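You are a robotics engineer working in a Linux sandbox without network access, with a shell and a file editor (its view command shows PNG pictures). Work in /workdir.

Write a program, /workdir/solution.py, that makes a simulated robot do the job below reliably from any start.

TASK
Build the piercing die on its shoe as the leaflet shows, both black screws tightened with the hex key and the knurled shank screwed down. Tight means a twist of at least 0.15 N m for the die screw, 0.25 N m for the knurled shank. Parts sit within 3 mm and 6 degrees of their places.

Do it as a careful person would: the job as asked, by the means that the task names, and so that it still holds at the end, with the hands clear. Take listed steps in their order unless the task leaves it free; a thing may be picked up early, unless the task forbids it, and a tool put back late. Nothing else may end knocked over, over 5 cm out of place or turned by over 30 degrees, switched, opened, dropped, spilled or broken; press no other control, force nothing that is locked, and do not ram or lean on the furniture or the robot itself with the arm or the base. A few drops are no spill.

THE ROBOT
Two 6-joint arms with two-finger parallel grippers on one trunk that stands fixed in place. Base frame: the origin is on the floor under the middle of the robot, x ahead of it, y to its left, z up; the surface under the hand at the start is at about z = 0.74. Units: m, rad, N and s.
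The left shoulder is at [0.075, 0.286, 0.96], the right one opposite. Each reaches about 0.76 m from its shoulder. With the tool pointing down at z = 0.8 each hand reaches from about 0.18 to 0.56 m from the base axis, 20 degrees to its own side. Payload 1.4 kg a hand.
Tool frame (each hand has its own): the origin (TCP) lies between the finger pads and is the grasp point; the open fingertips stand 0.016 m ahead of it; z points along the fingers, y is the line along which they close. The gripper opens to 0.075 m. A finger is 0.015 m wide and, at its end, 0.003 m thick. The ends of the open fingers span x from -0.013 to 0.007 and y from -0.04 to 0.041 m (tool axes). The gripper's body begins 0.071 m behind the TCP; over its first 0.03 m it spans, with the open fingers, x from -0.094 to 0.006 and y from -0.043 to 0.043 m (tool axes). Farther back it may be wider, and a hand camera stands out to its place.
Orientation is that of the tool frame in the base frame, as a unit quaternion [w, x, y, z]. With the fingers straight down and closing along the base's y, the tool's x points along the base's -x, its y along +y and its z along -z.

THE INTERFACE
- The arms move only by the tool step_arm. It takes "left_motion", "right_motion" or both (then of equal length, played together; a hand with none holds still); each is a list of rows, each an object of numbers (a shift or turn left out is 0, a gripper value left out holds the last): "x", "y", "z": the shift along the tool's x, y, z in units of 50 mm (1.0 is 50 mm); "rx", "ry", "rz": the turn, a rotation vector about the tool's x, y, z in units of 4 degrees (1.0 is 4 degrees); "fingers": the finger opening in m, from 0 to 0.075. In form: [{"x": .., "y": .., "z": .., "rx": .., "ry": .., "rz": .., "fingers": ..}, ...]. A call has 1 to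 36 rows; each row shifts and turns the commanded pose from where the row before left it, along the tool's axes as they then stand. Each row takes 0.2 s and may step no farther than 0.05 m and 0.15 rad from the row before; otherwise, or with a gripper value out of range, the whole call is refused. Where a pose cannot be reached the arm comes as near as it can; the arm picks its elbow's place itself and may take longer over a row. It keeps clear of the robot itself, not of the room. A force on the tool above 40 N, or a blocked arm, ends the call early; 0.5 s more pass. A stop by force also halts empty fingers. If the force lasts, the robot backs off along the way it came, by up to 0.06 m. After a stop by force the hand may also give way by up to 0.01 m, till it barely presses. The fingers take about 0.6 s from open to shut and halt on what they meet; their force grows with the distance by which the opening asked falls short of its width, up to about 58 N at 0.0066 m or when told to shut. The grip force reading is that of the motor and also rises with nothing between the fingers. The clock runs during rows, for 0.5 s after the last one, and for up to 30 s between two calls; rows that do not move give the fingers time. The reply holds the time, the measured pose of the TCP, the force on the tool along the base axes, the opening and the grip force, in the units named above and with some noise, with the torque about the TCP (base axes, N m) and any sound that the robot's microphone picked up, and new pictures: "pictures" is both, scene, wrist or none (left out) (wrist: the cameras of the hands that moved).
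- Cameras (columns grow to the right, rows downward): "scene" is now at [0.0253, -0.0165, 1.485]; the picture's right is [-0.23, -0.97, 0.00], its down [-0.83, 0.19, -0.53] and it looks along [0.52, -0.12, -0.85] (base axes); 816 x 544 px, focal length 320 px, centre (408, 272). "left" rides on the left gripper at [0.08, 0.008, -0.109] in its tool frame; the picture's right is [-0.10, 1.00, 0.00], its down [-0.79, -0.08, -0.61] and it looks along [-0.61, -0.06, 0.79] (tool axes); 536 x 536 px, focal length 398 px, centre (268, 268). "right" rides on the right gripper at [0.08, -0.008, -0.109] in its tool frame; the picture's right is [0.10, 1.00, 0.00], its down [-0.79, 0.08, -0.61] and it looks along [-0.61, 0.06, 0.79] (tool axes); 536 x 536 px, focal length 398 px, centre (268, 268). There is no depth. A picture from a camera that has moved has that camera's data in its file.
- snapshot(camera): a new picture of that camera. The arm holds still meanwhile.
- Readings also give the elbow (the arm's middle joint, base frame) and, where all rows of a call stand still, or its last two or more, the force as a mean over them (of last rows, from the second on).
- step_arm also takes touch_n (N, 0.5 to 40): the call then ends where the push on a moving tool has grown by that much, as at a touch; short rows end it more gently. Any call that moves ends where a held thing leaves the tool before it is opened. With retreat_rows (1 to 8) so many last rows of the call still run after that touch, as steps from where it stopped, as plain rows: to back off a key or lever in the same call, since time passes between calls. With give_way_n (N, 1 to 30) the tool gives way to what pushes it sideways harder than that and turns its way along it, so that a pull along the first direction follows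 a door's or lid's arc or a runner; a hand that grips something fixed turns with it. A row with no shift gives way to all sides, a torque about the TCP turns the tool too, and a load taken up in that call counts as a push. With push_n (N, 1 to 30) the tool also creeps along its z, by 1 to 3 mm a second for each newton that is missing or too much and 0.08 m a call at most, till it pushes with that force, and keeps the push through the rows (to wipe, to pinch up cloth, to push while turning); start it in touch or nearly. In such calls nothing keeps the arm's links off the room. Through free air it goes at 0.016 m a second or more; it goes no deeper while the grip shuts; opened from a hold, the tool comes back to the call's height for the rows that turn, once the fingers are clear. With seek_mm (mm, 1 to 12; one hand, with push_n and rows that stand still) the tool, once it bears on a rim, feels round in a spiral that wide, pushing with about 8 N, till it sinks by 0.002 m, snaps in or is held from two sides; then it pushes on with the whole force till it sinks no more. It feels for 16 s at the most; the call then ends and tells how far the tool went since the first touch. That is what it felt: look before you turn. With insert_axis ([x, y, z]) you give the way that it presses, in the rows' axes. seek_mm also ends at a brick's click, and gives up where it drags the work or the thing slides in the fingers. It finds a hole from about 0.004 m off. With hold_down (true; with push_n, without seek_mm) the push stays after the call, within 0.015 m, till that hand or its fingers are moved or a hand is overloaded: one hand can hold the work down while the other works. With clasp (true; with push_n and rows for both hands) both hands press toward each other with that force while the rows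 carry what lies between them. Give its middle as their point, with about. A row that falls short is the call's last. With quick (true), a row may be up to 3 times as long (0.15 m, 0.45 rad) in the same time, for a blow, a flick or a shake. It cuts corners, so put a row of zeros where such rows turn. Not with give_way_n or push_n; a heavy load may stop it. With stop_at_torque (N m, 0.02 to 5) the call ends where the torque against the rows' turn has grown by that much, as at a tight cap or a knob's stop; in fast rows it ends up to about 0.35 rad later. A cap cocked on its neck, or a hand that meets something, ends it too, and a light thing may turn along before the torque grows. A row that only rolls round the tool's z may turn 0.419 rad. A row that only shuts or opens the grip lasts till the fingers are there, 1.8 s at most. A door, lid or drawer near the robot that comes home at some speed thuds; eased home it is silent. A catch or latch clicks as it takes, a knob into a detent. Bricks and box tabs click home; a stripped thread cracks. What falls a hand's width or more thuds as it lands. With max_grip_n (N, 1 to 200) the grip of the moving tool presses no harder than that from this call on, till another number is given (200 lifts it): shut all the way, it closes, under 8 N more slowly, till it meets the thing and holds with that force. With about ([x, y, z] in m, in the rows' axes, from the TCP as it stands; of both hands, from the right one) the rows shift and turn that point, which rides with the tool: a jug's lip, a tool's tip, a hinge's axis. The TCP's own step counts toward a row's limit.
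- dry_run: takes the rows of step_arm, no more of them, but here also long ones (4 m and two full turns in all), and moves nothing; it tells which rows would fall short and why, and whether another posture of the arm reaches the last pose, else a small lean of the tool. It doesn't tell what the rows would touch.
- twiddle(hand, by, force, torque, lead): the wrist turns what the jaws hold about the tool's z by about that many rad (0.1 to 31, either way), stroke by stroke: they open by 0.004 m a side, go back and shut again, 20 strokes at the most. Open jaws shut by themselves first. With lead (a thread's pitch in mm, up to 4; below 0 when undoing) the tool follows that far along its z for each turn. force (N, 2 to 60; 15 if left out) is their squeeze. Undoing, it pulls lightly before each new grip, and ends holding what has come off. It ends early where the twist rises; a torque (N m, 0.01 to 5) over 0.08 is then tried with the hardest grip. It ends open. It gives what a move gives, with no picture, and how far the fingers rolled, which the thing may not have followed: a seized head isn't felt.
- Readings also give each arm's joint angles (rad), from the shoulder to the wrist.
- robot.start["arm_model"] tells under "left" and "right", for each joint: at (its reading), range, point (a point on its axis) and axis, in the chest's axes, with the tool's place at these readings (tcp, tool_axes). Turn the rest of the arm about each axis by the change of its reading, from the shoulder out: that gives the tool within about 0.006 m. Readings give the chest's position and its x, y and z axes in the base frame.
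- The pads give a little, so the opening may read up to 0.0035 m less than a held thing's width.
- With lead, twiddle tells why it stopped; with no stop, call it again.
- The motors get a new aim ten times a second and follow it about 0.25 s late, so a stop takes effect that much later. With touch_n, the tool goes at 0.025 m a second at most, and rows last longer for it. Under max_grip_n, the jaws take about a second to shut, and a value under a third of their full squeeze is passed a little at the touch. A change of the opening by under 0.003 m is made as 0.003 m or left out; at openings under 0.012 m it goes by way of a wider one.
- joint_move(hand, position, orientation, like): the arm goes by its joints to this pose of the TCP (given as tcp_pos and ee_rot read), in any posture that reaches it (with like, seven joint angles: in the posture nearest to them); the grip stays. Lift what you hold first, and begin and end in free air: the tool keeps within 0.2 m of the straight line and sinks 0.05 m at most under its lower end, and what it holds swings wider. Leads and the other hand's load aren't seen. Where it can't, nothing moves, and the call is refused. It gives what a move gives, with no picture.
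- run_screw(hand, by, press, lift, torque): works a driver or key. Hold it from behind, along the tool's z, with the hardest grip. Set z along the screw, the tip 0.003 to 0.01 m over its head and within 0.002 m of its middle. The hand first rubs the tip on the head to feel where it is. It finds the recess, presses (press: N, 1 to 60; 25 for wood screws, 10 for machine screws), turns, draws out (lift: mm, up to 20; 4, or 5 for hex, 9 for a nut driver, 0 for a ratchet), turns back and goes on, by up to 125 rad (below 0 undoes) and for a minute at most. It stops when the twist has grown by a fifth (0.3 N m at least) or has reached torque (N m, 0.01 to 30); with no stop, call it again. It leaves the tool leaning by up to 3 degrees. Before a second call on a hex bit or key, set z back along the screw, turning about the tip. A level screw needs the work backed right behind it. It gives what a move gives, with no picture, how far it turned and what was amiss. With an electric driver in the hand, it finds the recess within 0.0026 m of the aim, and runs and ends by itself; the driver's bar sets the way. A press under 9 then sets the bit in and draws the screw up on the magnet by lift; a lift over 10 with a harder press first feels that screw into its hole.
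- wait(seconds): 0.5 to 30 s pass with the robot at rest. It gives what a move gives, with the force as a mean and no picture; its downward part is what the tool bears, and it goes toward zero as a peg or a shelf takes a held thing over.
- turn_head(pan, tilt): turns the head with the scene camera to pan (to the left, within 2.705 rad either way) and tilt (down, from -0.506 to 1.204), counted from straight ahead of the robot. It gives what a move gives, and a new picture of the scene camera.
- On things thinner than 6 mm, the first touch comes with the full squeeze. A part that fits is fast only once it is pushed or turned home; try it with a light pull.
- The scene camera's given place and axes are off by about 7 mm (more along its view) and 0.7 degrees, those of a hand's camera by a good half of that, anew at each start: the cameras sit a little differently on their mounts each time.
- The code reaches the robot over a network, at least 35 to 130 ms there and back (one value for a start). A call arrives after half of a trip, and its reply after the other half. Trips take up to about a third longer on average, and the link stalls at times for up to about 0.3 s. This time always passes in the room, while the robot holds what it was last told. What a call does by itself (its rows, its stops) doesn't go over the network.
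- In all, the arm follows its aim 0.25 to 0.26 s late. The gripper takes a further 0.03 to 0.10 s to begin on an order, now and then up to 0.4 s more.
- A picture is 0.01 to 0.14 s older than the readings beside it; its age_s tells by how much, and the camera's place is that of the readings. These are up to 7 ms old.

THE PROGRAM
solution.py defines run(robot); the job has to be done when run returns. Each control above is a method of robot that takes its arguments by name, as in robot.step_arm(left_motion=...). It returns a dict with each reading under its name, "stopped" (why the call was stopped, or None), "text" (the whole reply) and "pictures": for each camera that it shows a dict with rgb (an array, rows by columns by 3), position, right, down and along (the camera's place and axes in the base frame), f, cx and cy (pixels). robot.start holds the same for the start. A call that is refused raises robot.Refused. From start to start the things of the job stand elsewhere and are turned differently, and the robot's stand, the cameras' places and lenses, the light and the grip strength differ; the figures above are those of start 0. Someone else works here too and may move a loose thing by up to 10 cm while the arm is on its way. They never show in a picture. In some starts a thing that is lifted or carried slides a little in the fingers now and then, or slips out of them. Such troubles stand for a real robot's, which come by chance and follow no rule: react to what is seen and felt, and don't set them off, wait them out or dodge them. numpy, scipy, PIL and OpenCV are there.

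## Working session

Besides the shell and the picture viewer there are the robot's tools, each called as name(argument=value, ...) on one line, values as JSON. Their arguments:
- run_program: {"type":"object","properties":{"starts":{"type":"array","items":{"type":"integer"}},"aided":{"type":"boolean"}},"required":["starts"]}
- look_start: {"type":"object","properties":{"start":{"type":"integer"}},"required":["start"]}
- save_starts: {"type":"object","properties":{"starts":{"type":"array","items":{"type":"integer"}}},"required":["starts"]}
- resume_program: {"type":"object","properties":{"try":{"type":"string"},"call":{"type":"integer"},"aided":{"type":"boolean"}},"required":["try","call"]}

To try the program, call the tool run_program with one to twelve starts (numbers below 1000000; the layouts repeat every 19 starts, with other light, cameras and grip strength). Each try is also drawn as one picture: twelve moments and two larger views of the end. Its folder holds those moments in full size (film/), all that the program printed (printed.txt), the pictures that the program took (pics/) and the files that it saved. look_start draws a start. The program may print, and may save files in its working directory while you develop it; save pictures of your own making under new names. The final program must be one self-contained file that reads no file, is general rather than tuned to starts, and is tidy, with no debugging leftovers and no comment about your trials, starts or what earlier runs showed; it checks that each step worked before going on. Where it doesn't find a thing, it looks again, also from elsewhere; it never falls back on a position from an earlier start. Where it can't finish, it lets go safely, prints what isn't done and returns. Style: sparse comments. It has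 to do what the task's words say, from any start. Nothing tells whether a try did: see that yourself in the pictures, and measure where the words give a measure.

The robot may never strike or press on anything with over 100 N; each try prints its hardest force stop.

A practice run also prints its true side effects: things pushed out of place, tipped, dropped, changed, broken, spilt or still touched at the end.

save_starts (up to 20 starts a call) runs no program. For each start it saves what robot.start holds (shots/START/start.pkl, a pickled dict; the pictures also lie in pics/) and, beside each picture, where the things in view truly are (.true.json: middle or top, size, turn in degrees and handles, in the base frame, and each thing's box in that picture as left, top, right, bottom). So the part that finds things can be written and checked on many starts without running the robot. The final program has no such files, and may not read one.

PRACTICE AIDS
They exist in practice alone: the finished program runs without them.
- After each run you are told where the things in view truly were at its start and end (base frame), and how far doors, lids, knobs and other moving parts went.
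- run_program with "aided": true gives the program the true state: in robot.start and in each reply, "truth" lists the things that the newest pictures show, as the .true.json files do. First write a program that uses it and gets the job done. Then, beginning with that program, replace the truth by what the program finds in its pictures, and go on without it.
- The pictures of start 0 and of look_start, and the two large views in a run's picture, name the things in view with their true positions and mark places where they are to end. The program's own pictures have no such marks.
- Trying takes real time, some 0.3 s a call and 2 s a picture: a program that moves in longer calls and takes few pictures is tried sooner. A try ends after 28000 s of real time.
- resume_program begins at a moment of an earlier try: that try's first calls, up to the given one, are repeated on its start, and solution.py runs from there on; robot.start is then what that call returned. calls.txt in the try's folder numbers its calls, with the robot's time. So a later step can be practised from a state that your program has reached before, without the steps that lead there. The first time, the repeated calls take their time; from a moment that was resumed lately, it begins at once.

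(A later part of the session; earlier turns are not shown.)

View /workdir/v/b.png

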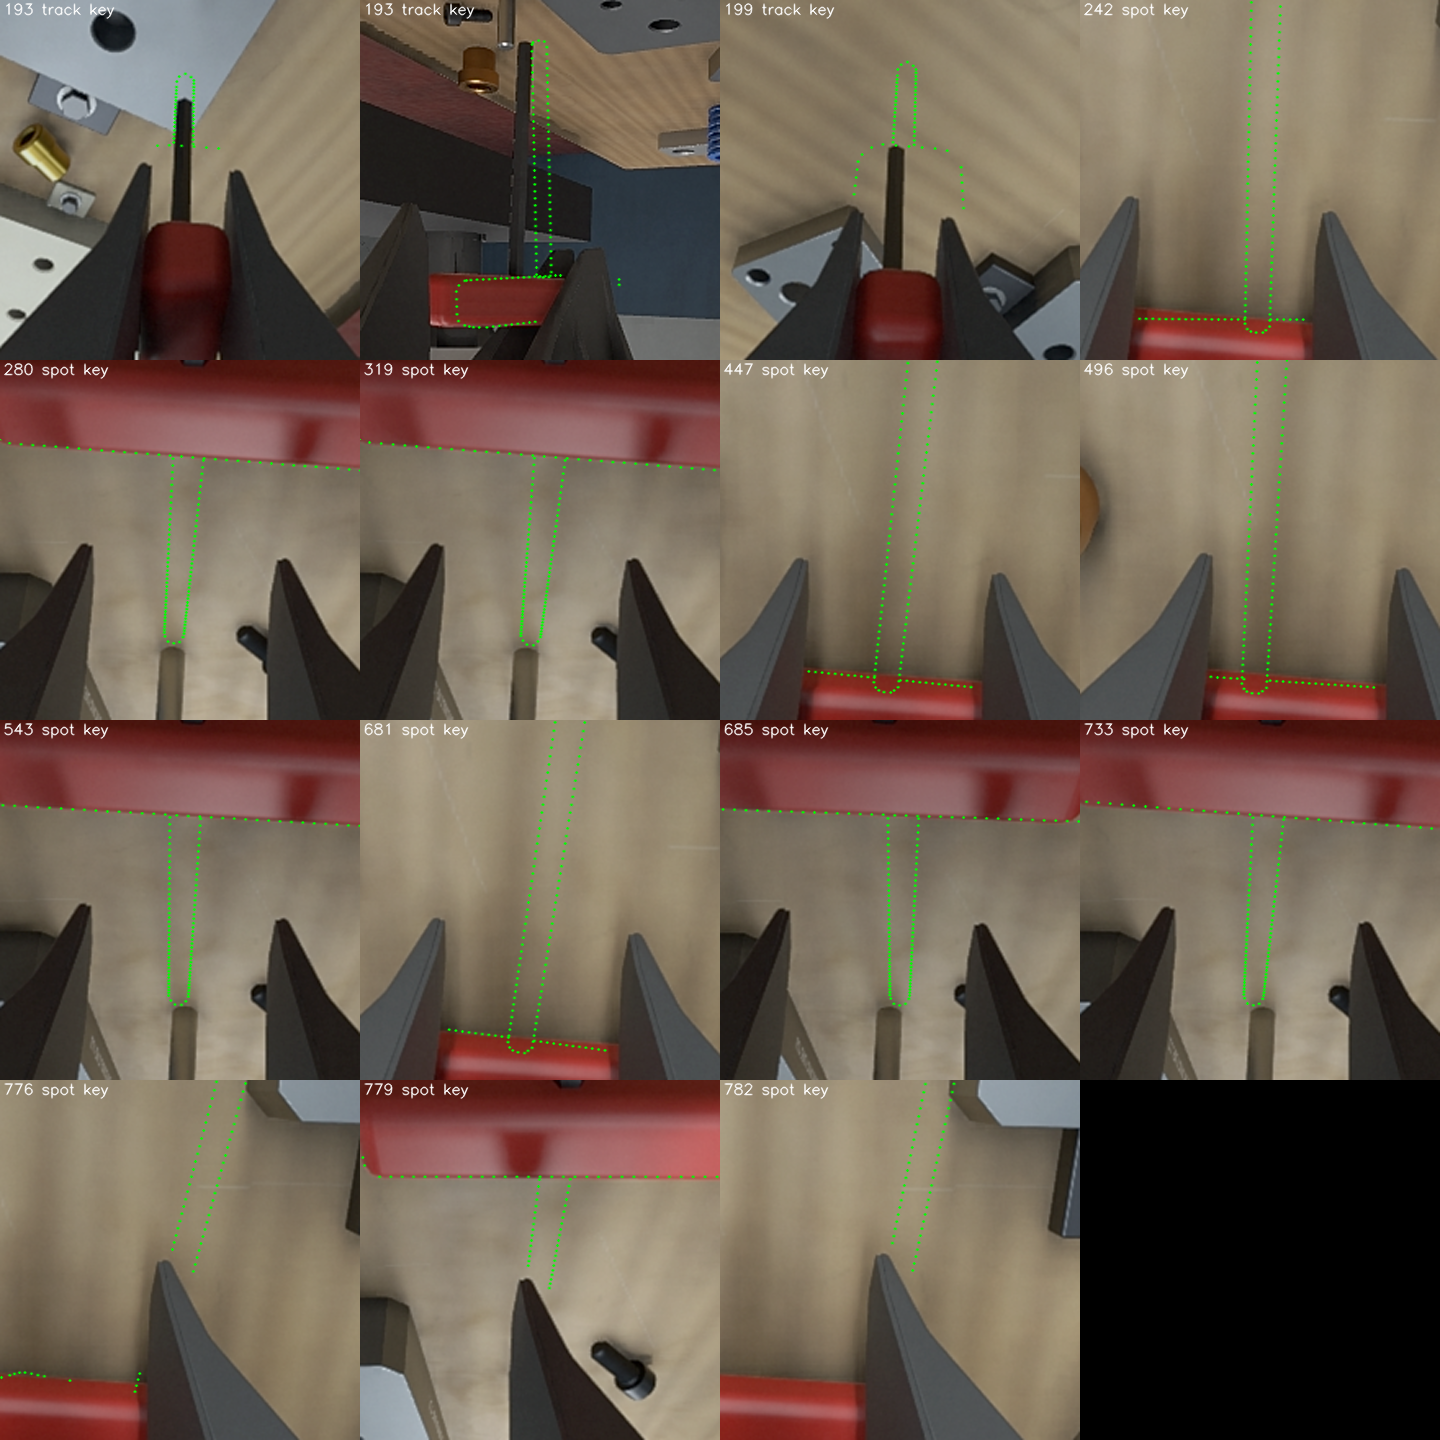

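View /workdir/v/a.png

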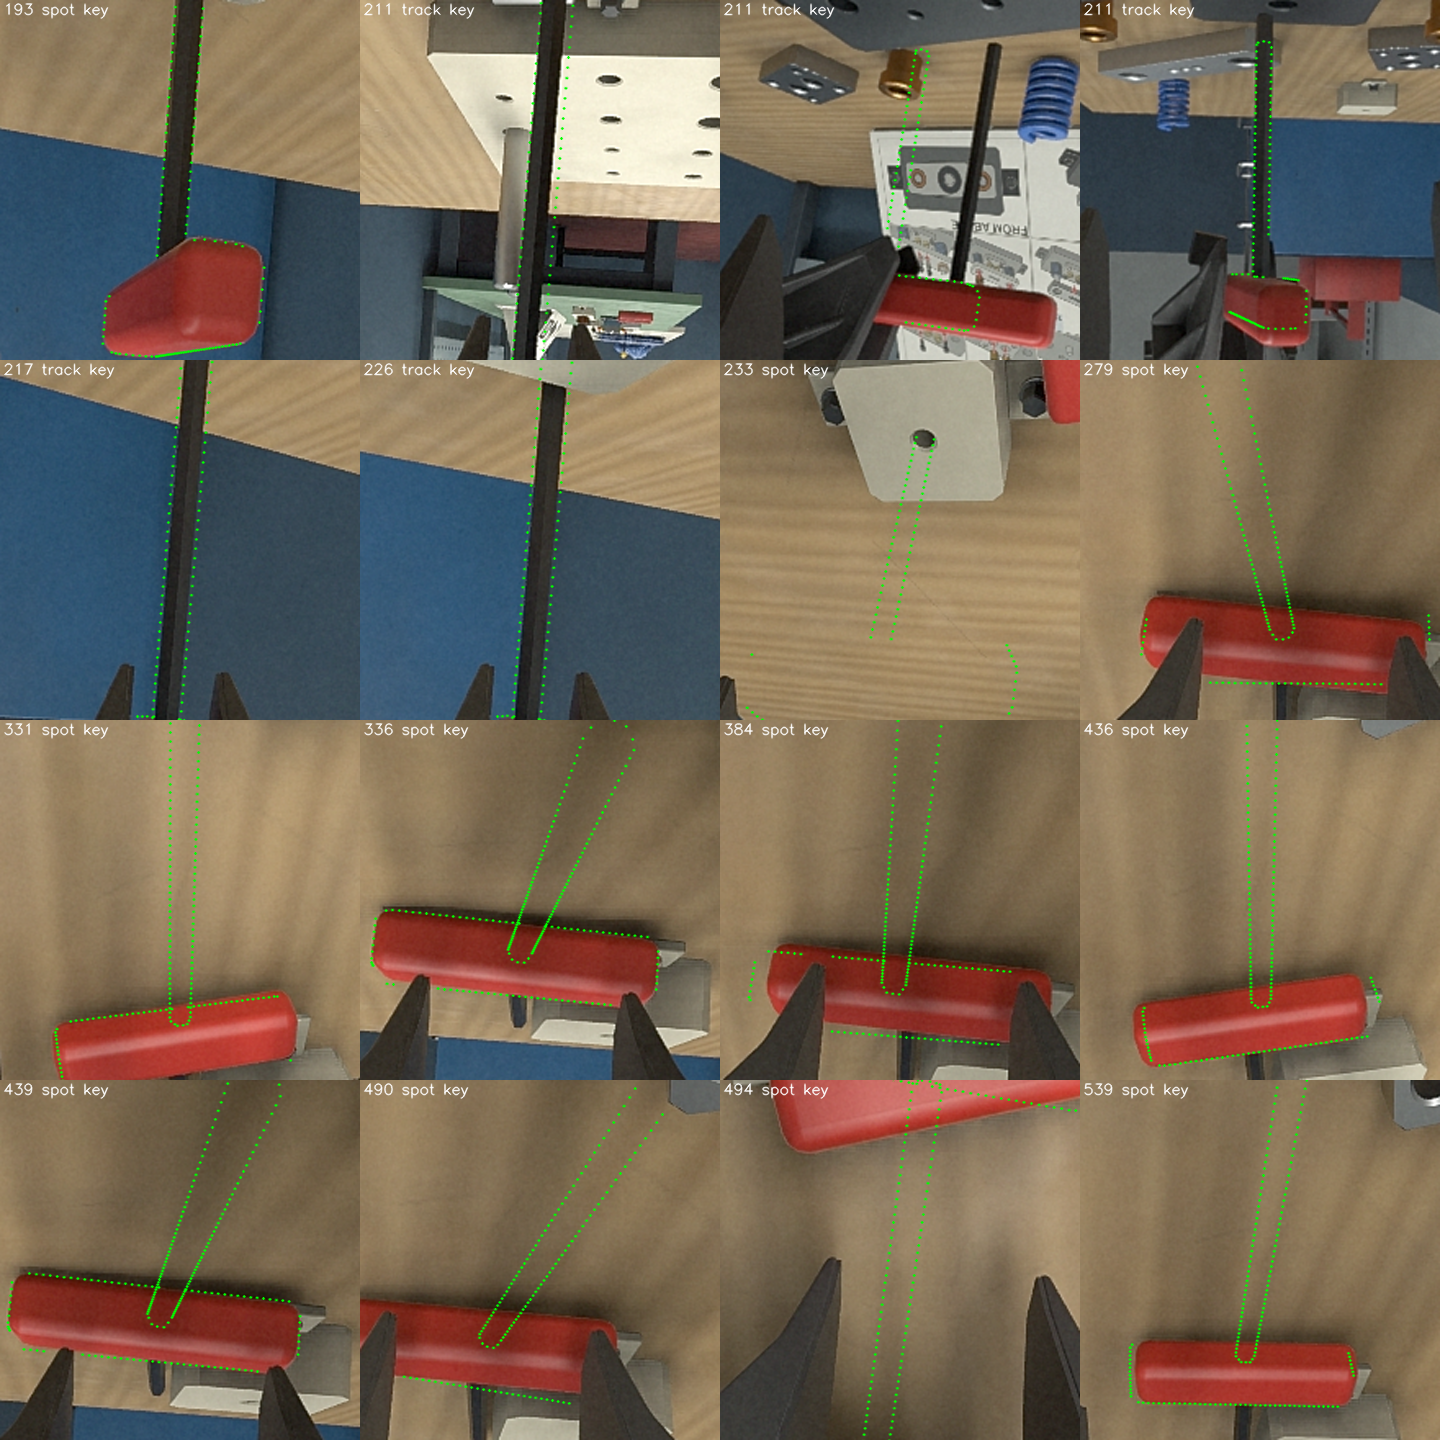

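```bash
cd /workdir; cat src/m4d_parts.py
```

```text
# ---------------------------------------------------------------- recognising parts

# Tones relative to the wood, as mixtures of (weight, mean, spread). Each colour has two looks: where it
# mirrors the room and where it mirrors the bench.
BACKGROUND = [(0.8, (0, 0, 0), (0.08, 0.05, 0.025)), (0.2, (-0.2, 0, 0), (0.2, 0.08, 0.04))]
LOOKS = {
    'steel': ([(1, (0.1, -0.55, -0.05), (0.4, 0.25, 0.07))], [(1, (-0.2, 0.0, 0), (0.17, 0.1, 0.04))]),
    'polished': ([(1, (0.1, -0.55, -0.05), (0.4, 0.25, 0.07))],
                 [(0.4, (-0.2, 0, 0), (0.17, 0.1, 0.04)), (0.6, (0.05, -0.35, 0), (0.17, 0.13, 0.04))]),
    'black': ([(1, (-0.9, -0.6, -0.05), (0.45, 0.2, 0.08))], [(1, (-1.3, -0.3, 0), (0.4, 0.25, 0.08))]),
    'brass': ([(1, (-0.3, 0.7, 0.3), (0.45, 0.35, 0.14))], [(1, (-0.7, 1.1, 0.35), (0.3, 0.4, 0.15))]),
    'bronze': ([(1, (-0.3, 0.6, 0.02), (0.45, 0.35, 0.11))], [(1, (-0.8, 1.2, 0.08), (0.3, 0.45, 0.18))]),
    'blue': ([(1, (-0.4, -1.7, 0), (0.6, 0.4, 0.15))], [(1, (-0.9, -1.6, 0), (0.6, 0.4, 0.15))]),
    'grey': ([(1, (-0.1, -0.65, -0.03), (0.35, 0.13, 0.05))], [(1, (-0.7, -0.2, 0), (0.3, 0.2, 0.05))]),
    'bright': ([(1, (0.4, -0.6, -0.03), (0.3, 0.13, 0.05))], [(1, (-0.3, -0.1, 0), (0.25, 0.15, 0.05))]),
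    'hole': ([(1, (-1, 0, 0), (0.7, 0.5, 0.15))],) * 2,
    'cream': ([(1, (0.4, -0.4, 0), (0.2, 0.1, 0.05))], [(1, (0, -0.3, 0), (0.25, 0.15, 0.05))]),
    'red': ([(1, (-0.5, 0.9, -0.7), (0.35, 0.4, 0.2))],) * 2,
}
TONE_LOW, TONE_STEP, TONE_BINS = np.array([-2.8, -3.0, -1.3]), np.array([0.08, 0.05, 0.03]), (52, 110, 75)


def tone_index(tones):
    bins = np.clip((tones - TONE_LOW) / TONE_STEP + 0.5, 0, np.subtract(TONE_BINS, 1)).astype(np.int32)
    return (bins[..., 0] * TONE_BINS[1] + bins[..., 1]) * TONE_BINS[2] + bins[..., 2]


def likelihood_table(mixture, floor):
    table = np.full(TONE_BINS, floor)
    for weight, mean, spread in mixture:
        a, b, c = (np.exp(-0.5 * ((low + step * np.arange(n) - m) / s) ** 2) / s / 2.507
                   for low, step, n, m, s in zip(TONE_LOW, TONE_STEP, TONE_BINS, mean, spread))
        table += weight * a[:, None, None] * b[:, None] * c
    return np.log(table).ravel().astype(np.float32)


EMPTY = likelihood_table(BACKGROUND, 0.03)
TABLES = np.array([likelihood_table(look, 0.02) for colour in COLOURS for look in LOOKS[colour]])
USUAL = np.array([np.exp(t) @ np.clip(t - EMPTY, -4, 4) / np.exp(t).sum() for t in TABLES]).clip(0.1)


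class Evidence:
    """For each pixel of a view: how much likelier it shows a part's colour than the bare top behind it."""

    def __init__(self, view, bench, things):
        self.view = view
        tones = log_tones(view.image)
        labels = np.zeros(view.free.shape, np.uint8)
        x, y = np.meshgrid(*(np.arange(n, dtype=np.float32) for n in labels.shape[::-1]))
        ground = view.on_plane(np.dstack([x, y]), 0)[..., :2]
        reach = np.hypot(ground[..., 0] - 60, abs(ground[..., 1]) - 300)
        sides = bench[[1, 3]] - bench[0]
        margins = (0.5 - abs((ground - bench[0]) @ np.linalg.inv(sides) - 0.5)) * norm(sides, axis=1)
        labels[(margins.min(-1) > 20) & (reach < 790)] = 1
        self.tops = {1: None}
        for number, thing in enumerate(sorted(things, key=lambda t: t.top or t.pose[2, 3] + t.shape.height), 2):
            for solid in thing.shape.solids:
                self.paint(labels, apply(thing.pose, solid.vertices), 0, 14 if thing.kind == 'trunk' else 3)
            if thing.top:
                slab = thing.shape.solids[0]
                self.paint(labels, apply(thing.pose, slab.section(slab.half[2], 4)), number, 0)
                for x, y, z, radius in thing.shape.holes:
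                    self.paint(labels, apply(thing.pose, ring(x, y, z, radius + 1)[0]), 0, 2)
                self.tops[number] = thing
        labels *= view.free
        small, few = tones[2::4, 2::4], labels[2::4, 2::4]
        if (few == 1).sum() > 1500 or view.arm.wood is None:
            tone = wood_tone(small[few == 1])
            view.arm.wood = view.arm.wood if tone is None else tone
        wood = self.local_tone(small, few == 1, view.arm.wood if view.arm.wood is not None else (4.8, 0.6, 0.05))
        behind = wood.copy()
        for number in np.unique(few[few > 1]):
            there = labels == number
            behind[there] = self.local_tone(small, few == number, np.median(small[few == number], 0))[there]
        self.index = tone_index(tones - wood)
        self.empty = EMPTY[tone_index(tones - behind)].astype(np.float16)
        self.labels, self.valid = labels, labels > 0

    def local_tone(self, small, chosen, usual):
        change = small - usual
        weight = (chosen & (abs(change) < (0.6, 0.25, 0.1)).all(-1)).astype(np.float32)
        mean = cv2.GaussianBlur(change * weight[..., None], (0, 0), 7) / (cv2.GaussianBlur(weight, (0, 0), 7)[..., None] + 0.02)
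        return cv2.resize((mean + usual).astype(np.float32), self.view.free.shape[::-1])

    def paint(self, image, points, value, border):
        local = apply(inverse(self.view.pose), points)
        ahead, behind = local[local[:, 2] >= 20], local[local[:, 2] < 20]
        if len(ahead):
            cut = [a + (b - a) * (a[2] - 20) / (a[2] - b[2]) for a in ahead for b in behind]
            hull = cv2.convexHull(np.round(self.view.pixels(np.vstack([ahead, *cut]))).astype(np.int32))
            cv2.fillConvexPoly(image, hull, value)
            if border:
                cv2.polylines(image, [hull], True, value, 2 * border)

    def odds(self, looks, rows, columns):
        return np.clip(TABLES[looks, self.index[rows, columns]] - self.empty[rows, columns], -4, 4) * self.valid[rows, columns]

    def over(self, support, look):
        """An image of the log odds where a support is behind, and of that mask."""
        mask = self.valid & np.isin(self.labels, [n for n, top in self.tops.items() if top is support])
        return np.dstack([self.odds(look, slice(None), slice(None)) * mask, mask]).astype(np.float32)

    def at(self, points, looks):
        """Log odds at points of the world, and whether they tell anything."""
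        columns, rows = np.moveaxis(np.clip(self.view.project(points) + 0.5, 0, len(self.valid) - 1).astype(int), -1, 0)
        return self.odds(looks, rows, columns), self.valid[rows, columns]


def visible_surface(eye, thing, obstacles):
    """Points of a thing that face the eye, with their projected areas and looks."""
    points = apply(thing.pose, thing.shape.points)
    normals, to_eye = thing.shape.normals @ thing.pose[:3, :3].T, unit(eye - points)
    area = (normals * to_eye).sum(1)
    mirrored = 2 * area * normals[:, 2] / (normals ** 2).sum(1) - to_eye[:, 2]
    seen = area > 0
    seen[seen] = ~obstacles.hidden(points[seen], eye)
    return points[seen], area[seen], 2 * thing.shape.colours[seen] + (mirrored[seen] < -0.1)


class Guess:
    """A thing at a pose, weighed against the evidence of some views."""

    def __init__(self, kind, pose, evidence, others, most=5):
        self.thing, self.others = Thing(kind, pose), others
        middle = self.thing.middle
        probes = apply(pose, self.thing.shape.points[::9])
        ranked = [(e.at(probes, 0)[1].mean() ** 2 / norm(e.view.pose[:3, 3] - middle), e) for e in evidence]
        self.evidence = [e for worth, e in sorted(ranked, key=lambda r: -r[0])[:most] if worth > 0]
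        self.weigh()

    def weigh(self, moves=np.eye(4)[None], most=400):
        """Makes the best of some moves in the world."""
        obstacles = Obstacles([self.thing, *self.others])
        total, usual, cover = np.zeros((3, len(moves)))
        for e in self.evidence:
            points, area, looks = visible_surface(e.view.pose[:3, 3], self.thing, obstacles)
            stride = len(points) // most + 1
            points, area, looks = points[::stride], area[::stride] * stride, looks[::stride]
            odds, valid = e.at(points @ moves[:, :3, :3].transpose(0, 2, 1) + moves[:, None, :3, 3], looks)
            total += odds @ area
            usual += valid @ (area * USUAL[looks])
            cover += valid @ (area * USUAL[looks]) / max(area @ USUAL[looks], 1)
        best = total.argmax()
        self.thing.pose = moves[best] @ self.thing.pose
        self.total, self.cover = total[best], cover[best]
        self.score, self.quality = self.total / (self.cover + 0.3), self.total / (usual[best] + 30)
        return self

    def search(self, span, turn):
        """Slides and turns it on its support, from coarse to fine."""
        shape = self.thing.shape
        upright = shape.round and abs(self.thing.pose[2, 2]) > 0.99
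        step, swivel = max(span / 4, 0.5), min(turn / 2, rad(20 if shape.round else 12))
        while step > 0.4:
            offsets = np.arange(-span, span + 0.01, step)
            yaws = [0] if upright or not turn else np.arange(-turn, turn + 1e-6, swivel)
            middle = self.thing.middle
            turns = np.array([about(middle, yaw) for yaw in yaws])
            moves = np.repeat(turns, len(offsets) ** 2, 0)
            moves[:, :2, 3] += np.tile(list(product(offsets, offsets)), (len(turns), 1))
            self.weigh(moves, max(40, 15000 // len(moves)))
            span, step, turn, swivel = step, step / 2, turn and swivel, swivel / 2
        return self.weigh()

    def or_reversed(self):
        """The better of this guess and the one with the part's ends swapped, where it can rest so."""
        thing, stands = self.thing, abs(self.thing.pose[2, 2]) > 0.9
        if thing.kind in REVERSIBLE or stands and not {0, 180} < set(RESTS[thing.kind]):
            return self
        pose = thing.pose @ shift(z=thing.shape.height) @ rot_x(np.pi) if stands else about(thing.middle, np.pi) @ thing.pose
        rival = Guess(thing.kind, pose, self.evidence, self.others, 8).search(thing.shape.height / 4, rad(20))
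        return max(self, rival, key=lambda guess: guess.score)

    def overlaps(self, other):
        a, b = self.thing, other.thing
        return norm(a.middle - b.middle) < 170 and Obstacles([a]).distance(apply(b.pose, b.shape.skin)).min() < -1.5


def peaks(evidence, support, look, z, box, blur):
    """Places at height z inside a box (x0, y0, x1, y1) where the views agree on a look."""
    size = (int((box[2] - box[0]) / 2), int((box[3] - box[1]) / 2))
    total = np.zeros((*size[::-1], 2), np.float32)
    for e in evidence:
        T, view = inverse(e.view.pose) @ shift(box[0], box[1], z), e.view
        camera = np.array([[view.f, 0, view.centre[0]], [0, view.f, view.centre[1]], [0, 0, 1]])
        total += cv2.warpPerspective(e.over(support, look), camera @ T[:3, [0, 1, 3]] * (2, 2, 1), size,
                                     flags=cv2.INTER_LINEAR | cv2.WARP_INVERSE_MAP)
    mean = cv2.GaussianBlur(total[..., 0] / (total[..., 1] + 1.2), (0, 0), blur / 2)
    reach = int(blur) * 2 + 5
    rows, columns = np.nonzero((mean == cv2.dilate(mean, np.ones((reach, reach)))) & (mean > 0.2))
    order = np.argsort(-mean[rows, columns])[:3 if support else 7]
    return np.c_[columns[order], rows[order]] * 2 + box[:2]


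def guesses(kind, evidence, things, box, supports):
    """Likely poses of a kind of part: on a support (None is the bench), or in a hole of the rack."""
    shape, found = SHAPES[kind], []
    obstacles = Obstacles(things)
    for tilt, support in product(RESTS[kind], supports):
        thing = Thing(kind, shift(z=support.top if support else 0) @ resting(kind, tilt))
        points, area, looks = visible_surface(1000 * UP, thing, Obstacles([thing]))
        look = np.bincount(looks, area * USUAL[looks]).argmax()
        anchor = np.average(points[looks == look], 0, area[looks == look])
        blur = np.sqrt(area[looks == look].sum()) / 3.5
        for x, y in peaks(evidence, support, look, anchor[2], box, blur):
            span = 5 + blur / 2 + norm(anchor[:2])
            guess = Guess(kind, shift(x, y) @ thing.pose, evidence, things, 4)
            guess = guess.search(span, np.pi if shape.round else np.pi / 2).or_reversed()
            borne = not support or Obstacles([support]).distance(np.r_[guess.thing.middle[:2], support.top][None])[0] < 3
            if borne and obstacles.distance(apply(guess.thing.pose, shape.skin)).min() > -4:
                found.append(guess)
    foot = shape.solids[0]
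    for rack in (t for t in things if foot.round and (t.kind == 'rack' or (t.kind, kind) == ('stand', 'key'))):
        for x, y, z, radius in rack.shape.holes:
            pose = rack.pose @ shift(x, y, max(6, z - 2 * foot.half[2]))
            if foot.half[0] < radius and (pose[:2, 3] > box[:2]).all() and (pose[:2, 3] < box[2:]).all():
                guess = Guess(kind, pose, evidence, things, 4)
                if guess.quality > 0 or kind == 'key':
                    found.append(guess.search(9 if kind == 'key' else max(radius - foot.half[0], 2), np.pi / 2))
    return [g for g in found if g.quality > 0.15]


def best_set(candidates, wanted):
    """The guesses that together explain the most, in the wanted numbers and clear of each other."""
    clashes = [[g in pair for g in candidates] for pair in combinations(candidates, 2) if Guess.overlaps(*pair)]
    kinds = [[g.thing.kind == kind for g in candidates] for kind in wanted]
    limits = (np.array(clashes + kinds, float), 0, [1] * len(clashes) + list(wanted.values()))
    chosen = milp([-g.total for g in candidates], integrality=1, bounds=(0, 1), constraints=limits).x
    return list(compress(candidates, chosen > 0.5))


def recognise(wanted, evidence, things, box, supports=(None,)):
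    """The best explanation of the evidence by the wanted numbers of parts. Uses the evidence up."""
    left, found = dict(wanted), []
    for group in (('key', 'plate', 'block', 'shank', 'spring', 'bush', 'button'), ('pillar', 'punch', 'screw', 'pin')):
        known = things + [g.thing for g in found]
        candidates = [Guess(kind, g.thing.pose, evidence, known, 8) for kind in group if left.get(kind)
                      for g in guesses(kind, evidence, known, box, supports)]
        while candidates := [g for g in candidates if left[g.thing.kind] and g.quality > 0.3 and g.cover > 0.6]:
            best = max(best_set(candidates, left), key=lambda g: g.score * g.quality * min(g.cover, 3))
            note('  part', best.thing.kind, best.thing.middle, round(np.degrees(np.arccos(best.thing.pose[2, 2]))), best.quality, round(best.score), best.cover)  #dbg
            found.append(best)
            left[best.thing.kind] -= 1
            floor = apply(best.thing.pose, best.thing.shape.vertices)[:, 2].min()
            for e, solid in product(evidence, best.thing.shape.solids):
                corners = apply(best.thing.pose, solid.vertices)
                shadow = np.c_[corners[:, :2], np.full(len(corners), floor)]
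                e.paint(e.valid.view(np.uint8), np.vstack([corners, shadow]), 0, 3)
            candidates = [g.weigh() if norm(g.thing.middle - best.thing.middle) < 150 else g for g in candidates
                          if g is not best and not best.overlaps(g)]
    return found
```

```bash
cd /workdir; cat src/m6_survey.py; cat dev/x_common.py; grep -n "TROUBLE\|LOST\|GAVE\|lay down\|== state\|key plan\|return key\|blocked" runs/075_start141/notes.txt; tail -5 runs/075_start141/printed.txt
```

```text
# ---------------------------------------------------------------- getting to know the bench

class Surveyor(Body):
    """Finds the things on the bench and keeps track of them."""

    @property
    def key(self):
        return next((t for t in self.things if t.kind == 'key'), None)

    def find_fixtures(self):
        for arm in self.arms:
            self.park(arm)
        for pan in (0, -0.35, 0.35, -0.7, 0.7):
            scene = View(self.take(self.robot.turn_head(pan=pan, tilt=1.0))['pictures']['scene'])
            found = [Overview(scene).find(kind) for kind in ('shoe', 'rack', 'key', 'leaflet')]
            if all(found):
                self.scene = scene
                self.shoe, self.rack, _, self.leaflet = found
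                self.things += found
                return
        raise Trouble('the shoe, the rack, the key and the leaflet were not all found')

    def calibrate(self):
        fixtures = [self.shoe, self.rack]
        calibration = Calibration(self.arms, fixtures)
        self.calibration = calibration  #dbg
        obstacles = Obstacles(self.things)
        self.views = []
        for arm in self.arms:
            cloud, choices = self.cloud(arm, 75), []
            for thing in fixtures * 2000:
                T = self.aim(arm, apply(thing.pose, UP * 25), *self.random.uniform((230, -100, -30, -30), (520, 100, 45, 30)))
                if T[0, 3] > 200 and arm.margin(T) > 0.1 and self.gap(cloud, T, obstacles, 60) > 25:
                    choices.append((T, thing, arm.joints_for(T), inverse(T @ arm.eye) @ thing.pose))
                    if len(choices) > 100:
                        break
            note(arm.name, 'choices', len(choices))  #dbg
            views, good = [], 0
            while choices and good < 9 and len(views) < 14:
                T, thing, _, _ = choices.pop(np.argmax([calibration.gain(arm, *c[1:], good) for c in choices]))
                if not self.visit(arm, T):
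                    continue
                views.append(self.look(arm))
                LOG.append(('cal', arm.name, thing.kind, views[-1].rgb, arm.q, arm.slack, arm.width))  #dbg
                if calibration.add(views[-1], thing, self.others(thing)) is not None:
                    calibration.solve()
                    good += 1
            if len(views) > 3 and (tips := find_fingertips(views)) is not None:
                calibration.tips.append((views[0], tips))
            self.views += views
            self.park(arm)
        calibration.solve(3)
        for arm in self.arms: e = arm.error; note(arm.name, np.degrees(e[:11]), e[11:14], np.degrees(e[14:16]), e[17:20], np.degrees(e[20:]))  #dbg
        note('resid', np.median(abs(np.array(calibration.residuals)), 0), [np.r_[t.pose[:2, 3], yaw_of(t.pose) * 57.3] for t in fixtures])  #dbg

    def map_bench(self):
        """Sets the scene picture right by the calibrated shoe and rack, and finds the rest of the fixed things."""
        overview = Overview(self.scene)
        seen, true = [], []
        for thing in (self.shoe, self.rack):
            pose = overview.find(thing.kind).pose
            pose = Fit([self.scene], thing, pose, sliding(thing, pose, 4, 0.04), (), (3, 2, 2)).pose
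            corners = thing.shape.solids[0].section(thing.shape.solids[0].half[2])
            seen.append(self.scene.project(apply(pose, corners)))
            true.append(apply(thing.pose, corners))
        seen, true, first = np.vstack(seen), np.vstack(true), self.scene.pose
        spread = np.r_[[15] * 3, [0.03] * 3]

        def misses(x):
            self.scene.pose = first @ twist(x * spread)
            return np.r_[(self.scene.project(true) - seen).ravel() / 1.5, x]

        misses(least_squares(misses, np.zeros(6)).x)
        overview = Overview(self.scene)
        self.bench = overview.bench().astype(float)
        self.bench[self.bench[:, 0] > self.bench[:, 0].mean(), 0] -= 45  # posts stand on its back edge
        for thing in (self.key, self.leaflet):
            thing.pose = (overview.find(thing.kind) or thing).pose
        self.key.pose = flat(*self.key.pose[:2, 3], yaw_of(self.shoe.pose), 6)
        self.stand = Thing('stand', shift(z=-6) @ self.key.pose)
        self.things.append(self.stand)

    def on_bench(self, points, inset):
        outline = self.bench.astype(np.float32)
        return np.array([cv2.pointPolygonTest(outline, (float(p[0]), float(p[1])), True) > inset for p in points])

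    def sweep(self, points, times=1.5, arms=None):
        """Takes pictures till each point has been seen some times, from near and from different sides."""
        obstacles = Obstacles(self.others())
        choices, worth, rays = [], [], []
        for arm in arms or self.arms:
            cloud = self.cloud(arm, 75)
            for point in points[self.random.integers(len(points), size=min(500, 150 + 5 * len(points)))]:
                T = self.aim(arm, point, *self.random.uniform((200, -80, -25, -15), (440, 80, 35, 15)))
                if arm.margin(T) > 0.05 and self.gap(cloud, T, obstacles) > 15:
                    camera = T @ arm.eye
                    local = apply(inverse(camera), points)
                    u, v = (local[:, :2] / np.maximum(local[:, 2:], 1) * 398).T
                    clear = (abs(u) < 235) & (v > -235) & ((v < -75) | (abs(u) < 70) & (v < 100))
                    clear &= ~obstacles.hidden(points, camera[:3, 3])
                    choices.append((arm, T))
                    rays.append(unit(camera[:3, 3] - points))
                    worth.append(clear * np.clip(4 * rays[-1][:, 2] - 1.6, 0, 1)
                                 * np.interp(norm(local, axis=1), (200, 380, 520), (1, 0.8, 0)))
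        worth, rays = np.array(worth), np.array(rays)
        need, chosen = np.full(len(points), float(times)), []
        while choices and len(chosen) < 36:
            gains = (worth * np.minimum(need, 1)).sum(1)
            best = gains.argmax()
            if gains[best] < 0.1 + len(points) / 160:
                break
            chosen.append(choices[best])
            need = np.maximum(need - worth[best], 0)
            worth = worth * np.where(((rays * rays[best]).sum(2) > 0.94) & (worth[best] > 0.3), 0.15, 1)
            worth[best] = 0
        views = []
        for arm, T in sorted(chosen, key=lambda c: (c[0].side, c[0].solve(c[1])[0])):
            if self.visit(arm, T):
                views.append(self.look(arm))
                LOG.append(('pic', arm.name, 'sweep', views[-1].rgb, arm.q, arm.slack, arm.width))  #dbg
        note('sweep', len(points), len(views), (need > 0.5).sum(), (need >= times).sum())  #dbg
        return views

    def locate_key(self):
        around = apply(self.stand.pose, [(x, y, z) for x, z in ((-35, 126), (35, 126), (-40, 20), (40, 20)) for y in (-20, 20)])
        views = self.sweep(around, 2.5)
        others = self.others(self.key, self.stand)
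        evidence = [Evidence(view, self.bench, others) for view in views]
        for thing, span in ((self.key, 32), (self.stand, 16)):
            guess = Guess(thing.kind, thing.pose, evidence, others).search(span, rad(8))
            pose = guess.thing.pose
            fit = Fit(views, thing, pose, sliding(thing, pose, 3, 0.05, 1), others)
            note(thing.kind, guess.quality, guess.cover, fit.share, pose[:3, 3] - thing.pose[:3, 3], fit.pose[:3, 3], yaw_of(fit.pose) * 57.3)  #dbg
            self.stand.pose = flat(*fit.pose[:2, 3], yaw_of(self.shoe.pose))
            thing.pose = fit.pose
            others.append(thing)
        self.home = Seat(self.key.pose, [self.stand], 25)
        for view in views: shot(self, view, 'key', self.key, self.stand, half=200)  #dbg
        return views

    def locate_leaflet(self, views):
        face = LEAN @ shift(z=148.5) @ rot_y(-np.pi / 2)
        card = Thing('card', self.leaflet.pose @ shift(-5) @ face)
        fit = Fit(views, card, card.pose, sliding(card, card.pose, 6, 0.03, 1), self.others(self.leaflet), (10, 6, 4, 2, 2))
        note('leaflet', fit.share, fit.count, fit.moved)  #dbg
        self.leaflet.pose = (fit.pose if fit.share > 0.3 else card.pose) @ inverse(face)

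    def fixed(self):
        return [t for t in self.things if t.firm or t.kind == 'key']

    def take_stock(self):
        views = self.locate_key() + self.sweep(self.bench_points())
        for view in self.views:
            view.update()
        self.locate_leaflet(self.views + views)
        self.identify(self.views + views, np.r_[self.bench.min(0), self.bench.max(0)], (None,))
        for _ in range(2):
            if self.missing():
                self.search(self.shoe.middle, np.inf, 0)
        self.headroom = 0.0

    def missing(self):
        return Counter(PARTS) - Counter(t.kind for t in self.things)

    def identify(self, views, box, supports):
        evidence = [Evidence(view, self.bench, self.things) for view in views]
        self.things += [g.thing for g in recognise(self.missing(), evidence, self.things, box, supports)]

    def search(self, centre, radius, doubt):
        """Looks around a point for the missing parts, and for those that were thought to lie within doubt of it."""
        self.things = [t for t in self.things if t in self.fixed() or norm((t.middle - centre)[:2]) >= doubt]
        supports = [t for t in self.things if t.top and norm((t.middle - centre)[:2]) < radius + 100]
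        points = np.vstack([self.bench_points(), *(apply(t.pose, t.shape.skin[-16:] * (0.7, 0.7, 0)) + UP * 35 for t in supports)])
        headroom, self.headroom = self.headroom, max(self.headroom, 75)
        views = self.sweep(points[norm((points - centre)[:, :2], axis=1) < radius + 30], 2.2)
        self.headroom = headroom
        box = np.r_[np.maximum(self.bench.min(0), centre[:2] - radius - 60), np.minimum(self.bench.max(0), centre[:2] + radius + 60)]
        self.identify(views, box, (None, *supports))

    def find_again(self, thing):
        self.things.remove(thing)
        for radius, doubt in ((130, 130), (300, 130), (np.inf, 0), (np.inf, np.inf)):
            self.search(thing.middle, radius, doubt)
            if not self.missing():
                return

    def bench_points(self):
        """Places on the bench within reach and in front of the leaflet."""
        grid = np.mgrid[150:1000:30, -1100:1100:30, 15:16].reshape(3, -1).T.astype(float)
        reach = np.min([norm(grid[:, :2] - arm.base[:2], axis=1) for arm in self.arms], 0)
        return grid[self.on_bench(grid, 15) & (reach < 700) & (Obstacles(self.things).distance(grid) > 3)]


import sys,types
_m=types.ModuleType('lib');_m.__dict__.update(globals());sys.modules['lib']=_m
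for _c in list(globals().values()):
    if isinstance(_c,type) and _c.__module__=='<run_path>': _c.__module__='lib'
KIND={'guide pillar':'pillar','dowel pin':'pin','die button':'button','die spring':'spring','punch':'punch','die screw':'screw','guide bush':'bush','punch plate':'plate','die block':'block','knurled shank':'shank','red hex key':'key','leaflet':'leaflet'}
def finish(b,extra=None):
    st={k:v for k,v in b.robot.start.items() if k!='pictures'}
    st['pictures']={k:{a:c for a,c in v.items() if a!='rgb'} for k,v in b.robot.start['pictures'].items()}
    pickle.dump(dict(start=st,log=LOG,err=[a.error for a in b.arms],things=[(t.kind,t.pose) for t in b.things],sight=[(s[0].name,s[1],s[2],s[3].kind,s[4],s[5]) for s in b.calibration.sightings],tips=[(v.arm.name,p) for v,p in b.calibration.tips],scene=(b.scene.rgb,b.scene.f,b.scene.pose),truth=getattr(b,'alltruth',None),extra=extra,bench=getattr(b,'bench',None)),open('log.pkl','wb'))
def gather(b,r):
    if not hasattr(b,'alltruth'): b.alltruth={}
    if r.get('truth'): b.truth=r['truth']
    for t in r.get('truth') or []: b.alltruth[(t['name'],tuple(np.round(t['centre'],2)))]=t
def snap(b,arm,tag=''):
    r=b.robot.snapshot(camera=arm.name);gather(b,r);v=View(r['pictures'][arm.name],arm)
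    LOG.append(('pic',arm.name,tag,v.rgb,arm.q,arm.slack,arm.width));return v
def shot(b,v,tag,*things,half=110):
    import copy
    b.shots=getattr(b,'shots',0)+1
    if not os.path.exists('shots'): os.mkdir('shots')
    im=np.clip((v.rgb[:,:,::-1]/255.)**.8*255,0,255).astype(np.uint8);s=360/half/2
    c=np.clip(v.project(things[0].middle).astype(int),half,536-half)
    im=cv2.resize(im[c[1]-half:c[1]+half,c[0]-half:c[0]+half],(360,360),interpolation=cv2.INTER_CUBIC)
    for t,col in zip(things,[(0,255,0),(0,255,255),(255,0,255),(255,255,0)]):
        P=edge_points(v,t,t.pose,[o for o in b.things if o is not t and o.kind!=t.kind or norm(o.middle-t.middle)>20])[0]
        for p in v.project(apply(t.pose,P)): cv2.circle(im,tuple(np.round(((p-c+half+.5)*s-.5)*8).astype(int).tolist()),6,col,-1,cv2.LINE_AA,3)
    cv2.putText(im,f'{b.calls} {tag} {things[0].kind}',(3,14),0,.5,(255,255,255),1,cv2.LINE_AA)
    cv2.imwrite(f'shots/{b.calls:04d}_{b.shots:03d}_{tag}.png',im)
    pickle.dump(dict(view=v,tag=tag,things=things,all=b.things,held=b.held,grip=b.grip,bench=b.bench),open(f'shots/{b.calls:04d}_{b.shots:03d}_{tag}.pkl','wb'))
def save(b,tag=''):
    st={k:v for k,v in b.__dict__.items() if k not in('robot','reply','views','truth')}
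    pickle.dump(st,open(f'state{b.calls}.pkl','wb'));note('== state',b.calls,tag)
Stance.skew=0.0
def restore(cls,robot,f):
    b=cls.__new__(cls);b.__dict__.update(pickle.load(open('/workdir/runs/'+f,'rb')));b.robot=robot;b.views=[];b.__dict__.setdefault('holder',None);b.__dict__.setdefault('doubt',1.0);b.clouds={a:hand_cloud(a.side) for a in b.arms}
    for t in b.things: t.shape=SHAPES[t.kind]
    b.home=Seat(b.home.pose,[b.stand],25)
    for a in b.arms: a.__dict__.setdefault("astray",np.zeros(3));a.set_error(a.error)
    return b
def bye(b):
    for a in b.arms: b.park(a)
    b.robot.turn_head(pan=2.6,tilt=-0.4)


def tr(b,*names):
    return [(t['name'][:9],np.array(t['centre'])*1e3-BENCH,t['yaw'],t['tilt']) for t in getattr(b,'truth',[]) if any(n in t['name'] for n in names)]
def watch(b,arm,point,dist=170,tilt=(10,45)):
    obstacles=Obstacles(b.others());cloud=b.cloud(arm,75);best=None
    for _ in range(400):
        x=b.random.uniform((dist,-60,tilt[0],-10),(dist+120,60,tilt[1],10));T=b.aim(arm,point,*x)
        if arm.margin(T)>.05 and b.gap(cloud,T,obstacles)>15 and not Obstacles(b.others(b.key)).hidden(point[None],(T@arm.eye)[:3,3])[0]:
            c=x[0]+abs(x[1])
            if best is None or c<best[0]: best=(c,T)
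    return best[1]
56:== state 178 
57:key plan 13.27 right tilt 40.0 12 [126, 126]
76:TROUBLE the key has slipped in the fingers
77:  lay down [ 360.12 -420.31   97.9 ] 0.3
84:   blocked [-0.78  5.94 -5.63] [0. 0. 6.] [-1.2  4.1 20.5]
85:GAVE UP the right hand lands on something
86:== state 208 
87:  return key 3.84 stand 22.0
Mishap: the key has slipped in the fingers.
GAVE UP the right hand lands on something
calls 504 real 180
```

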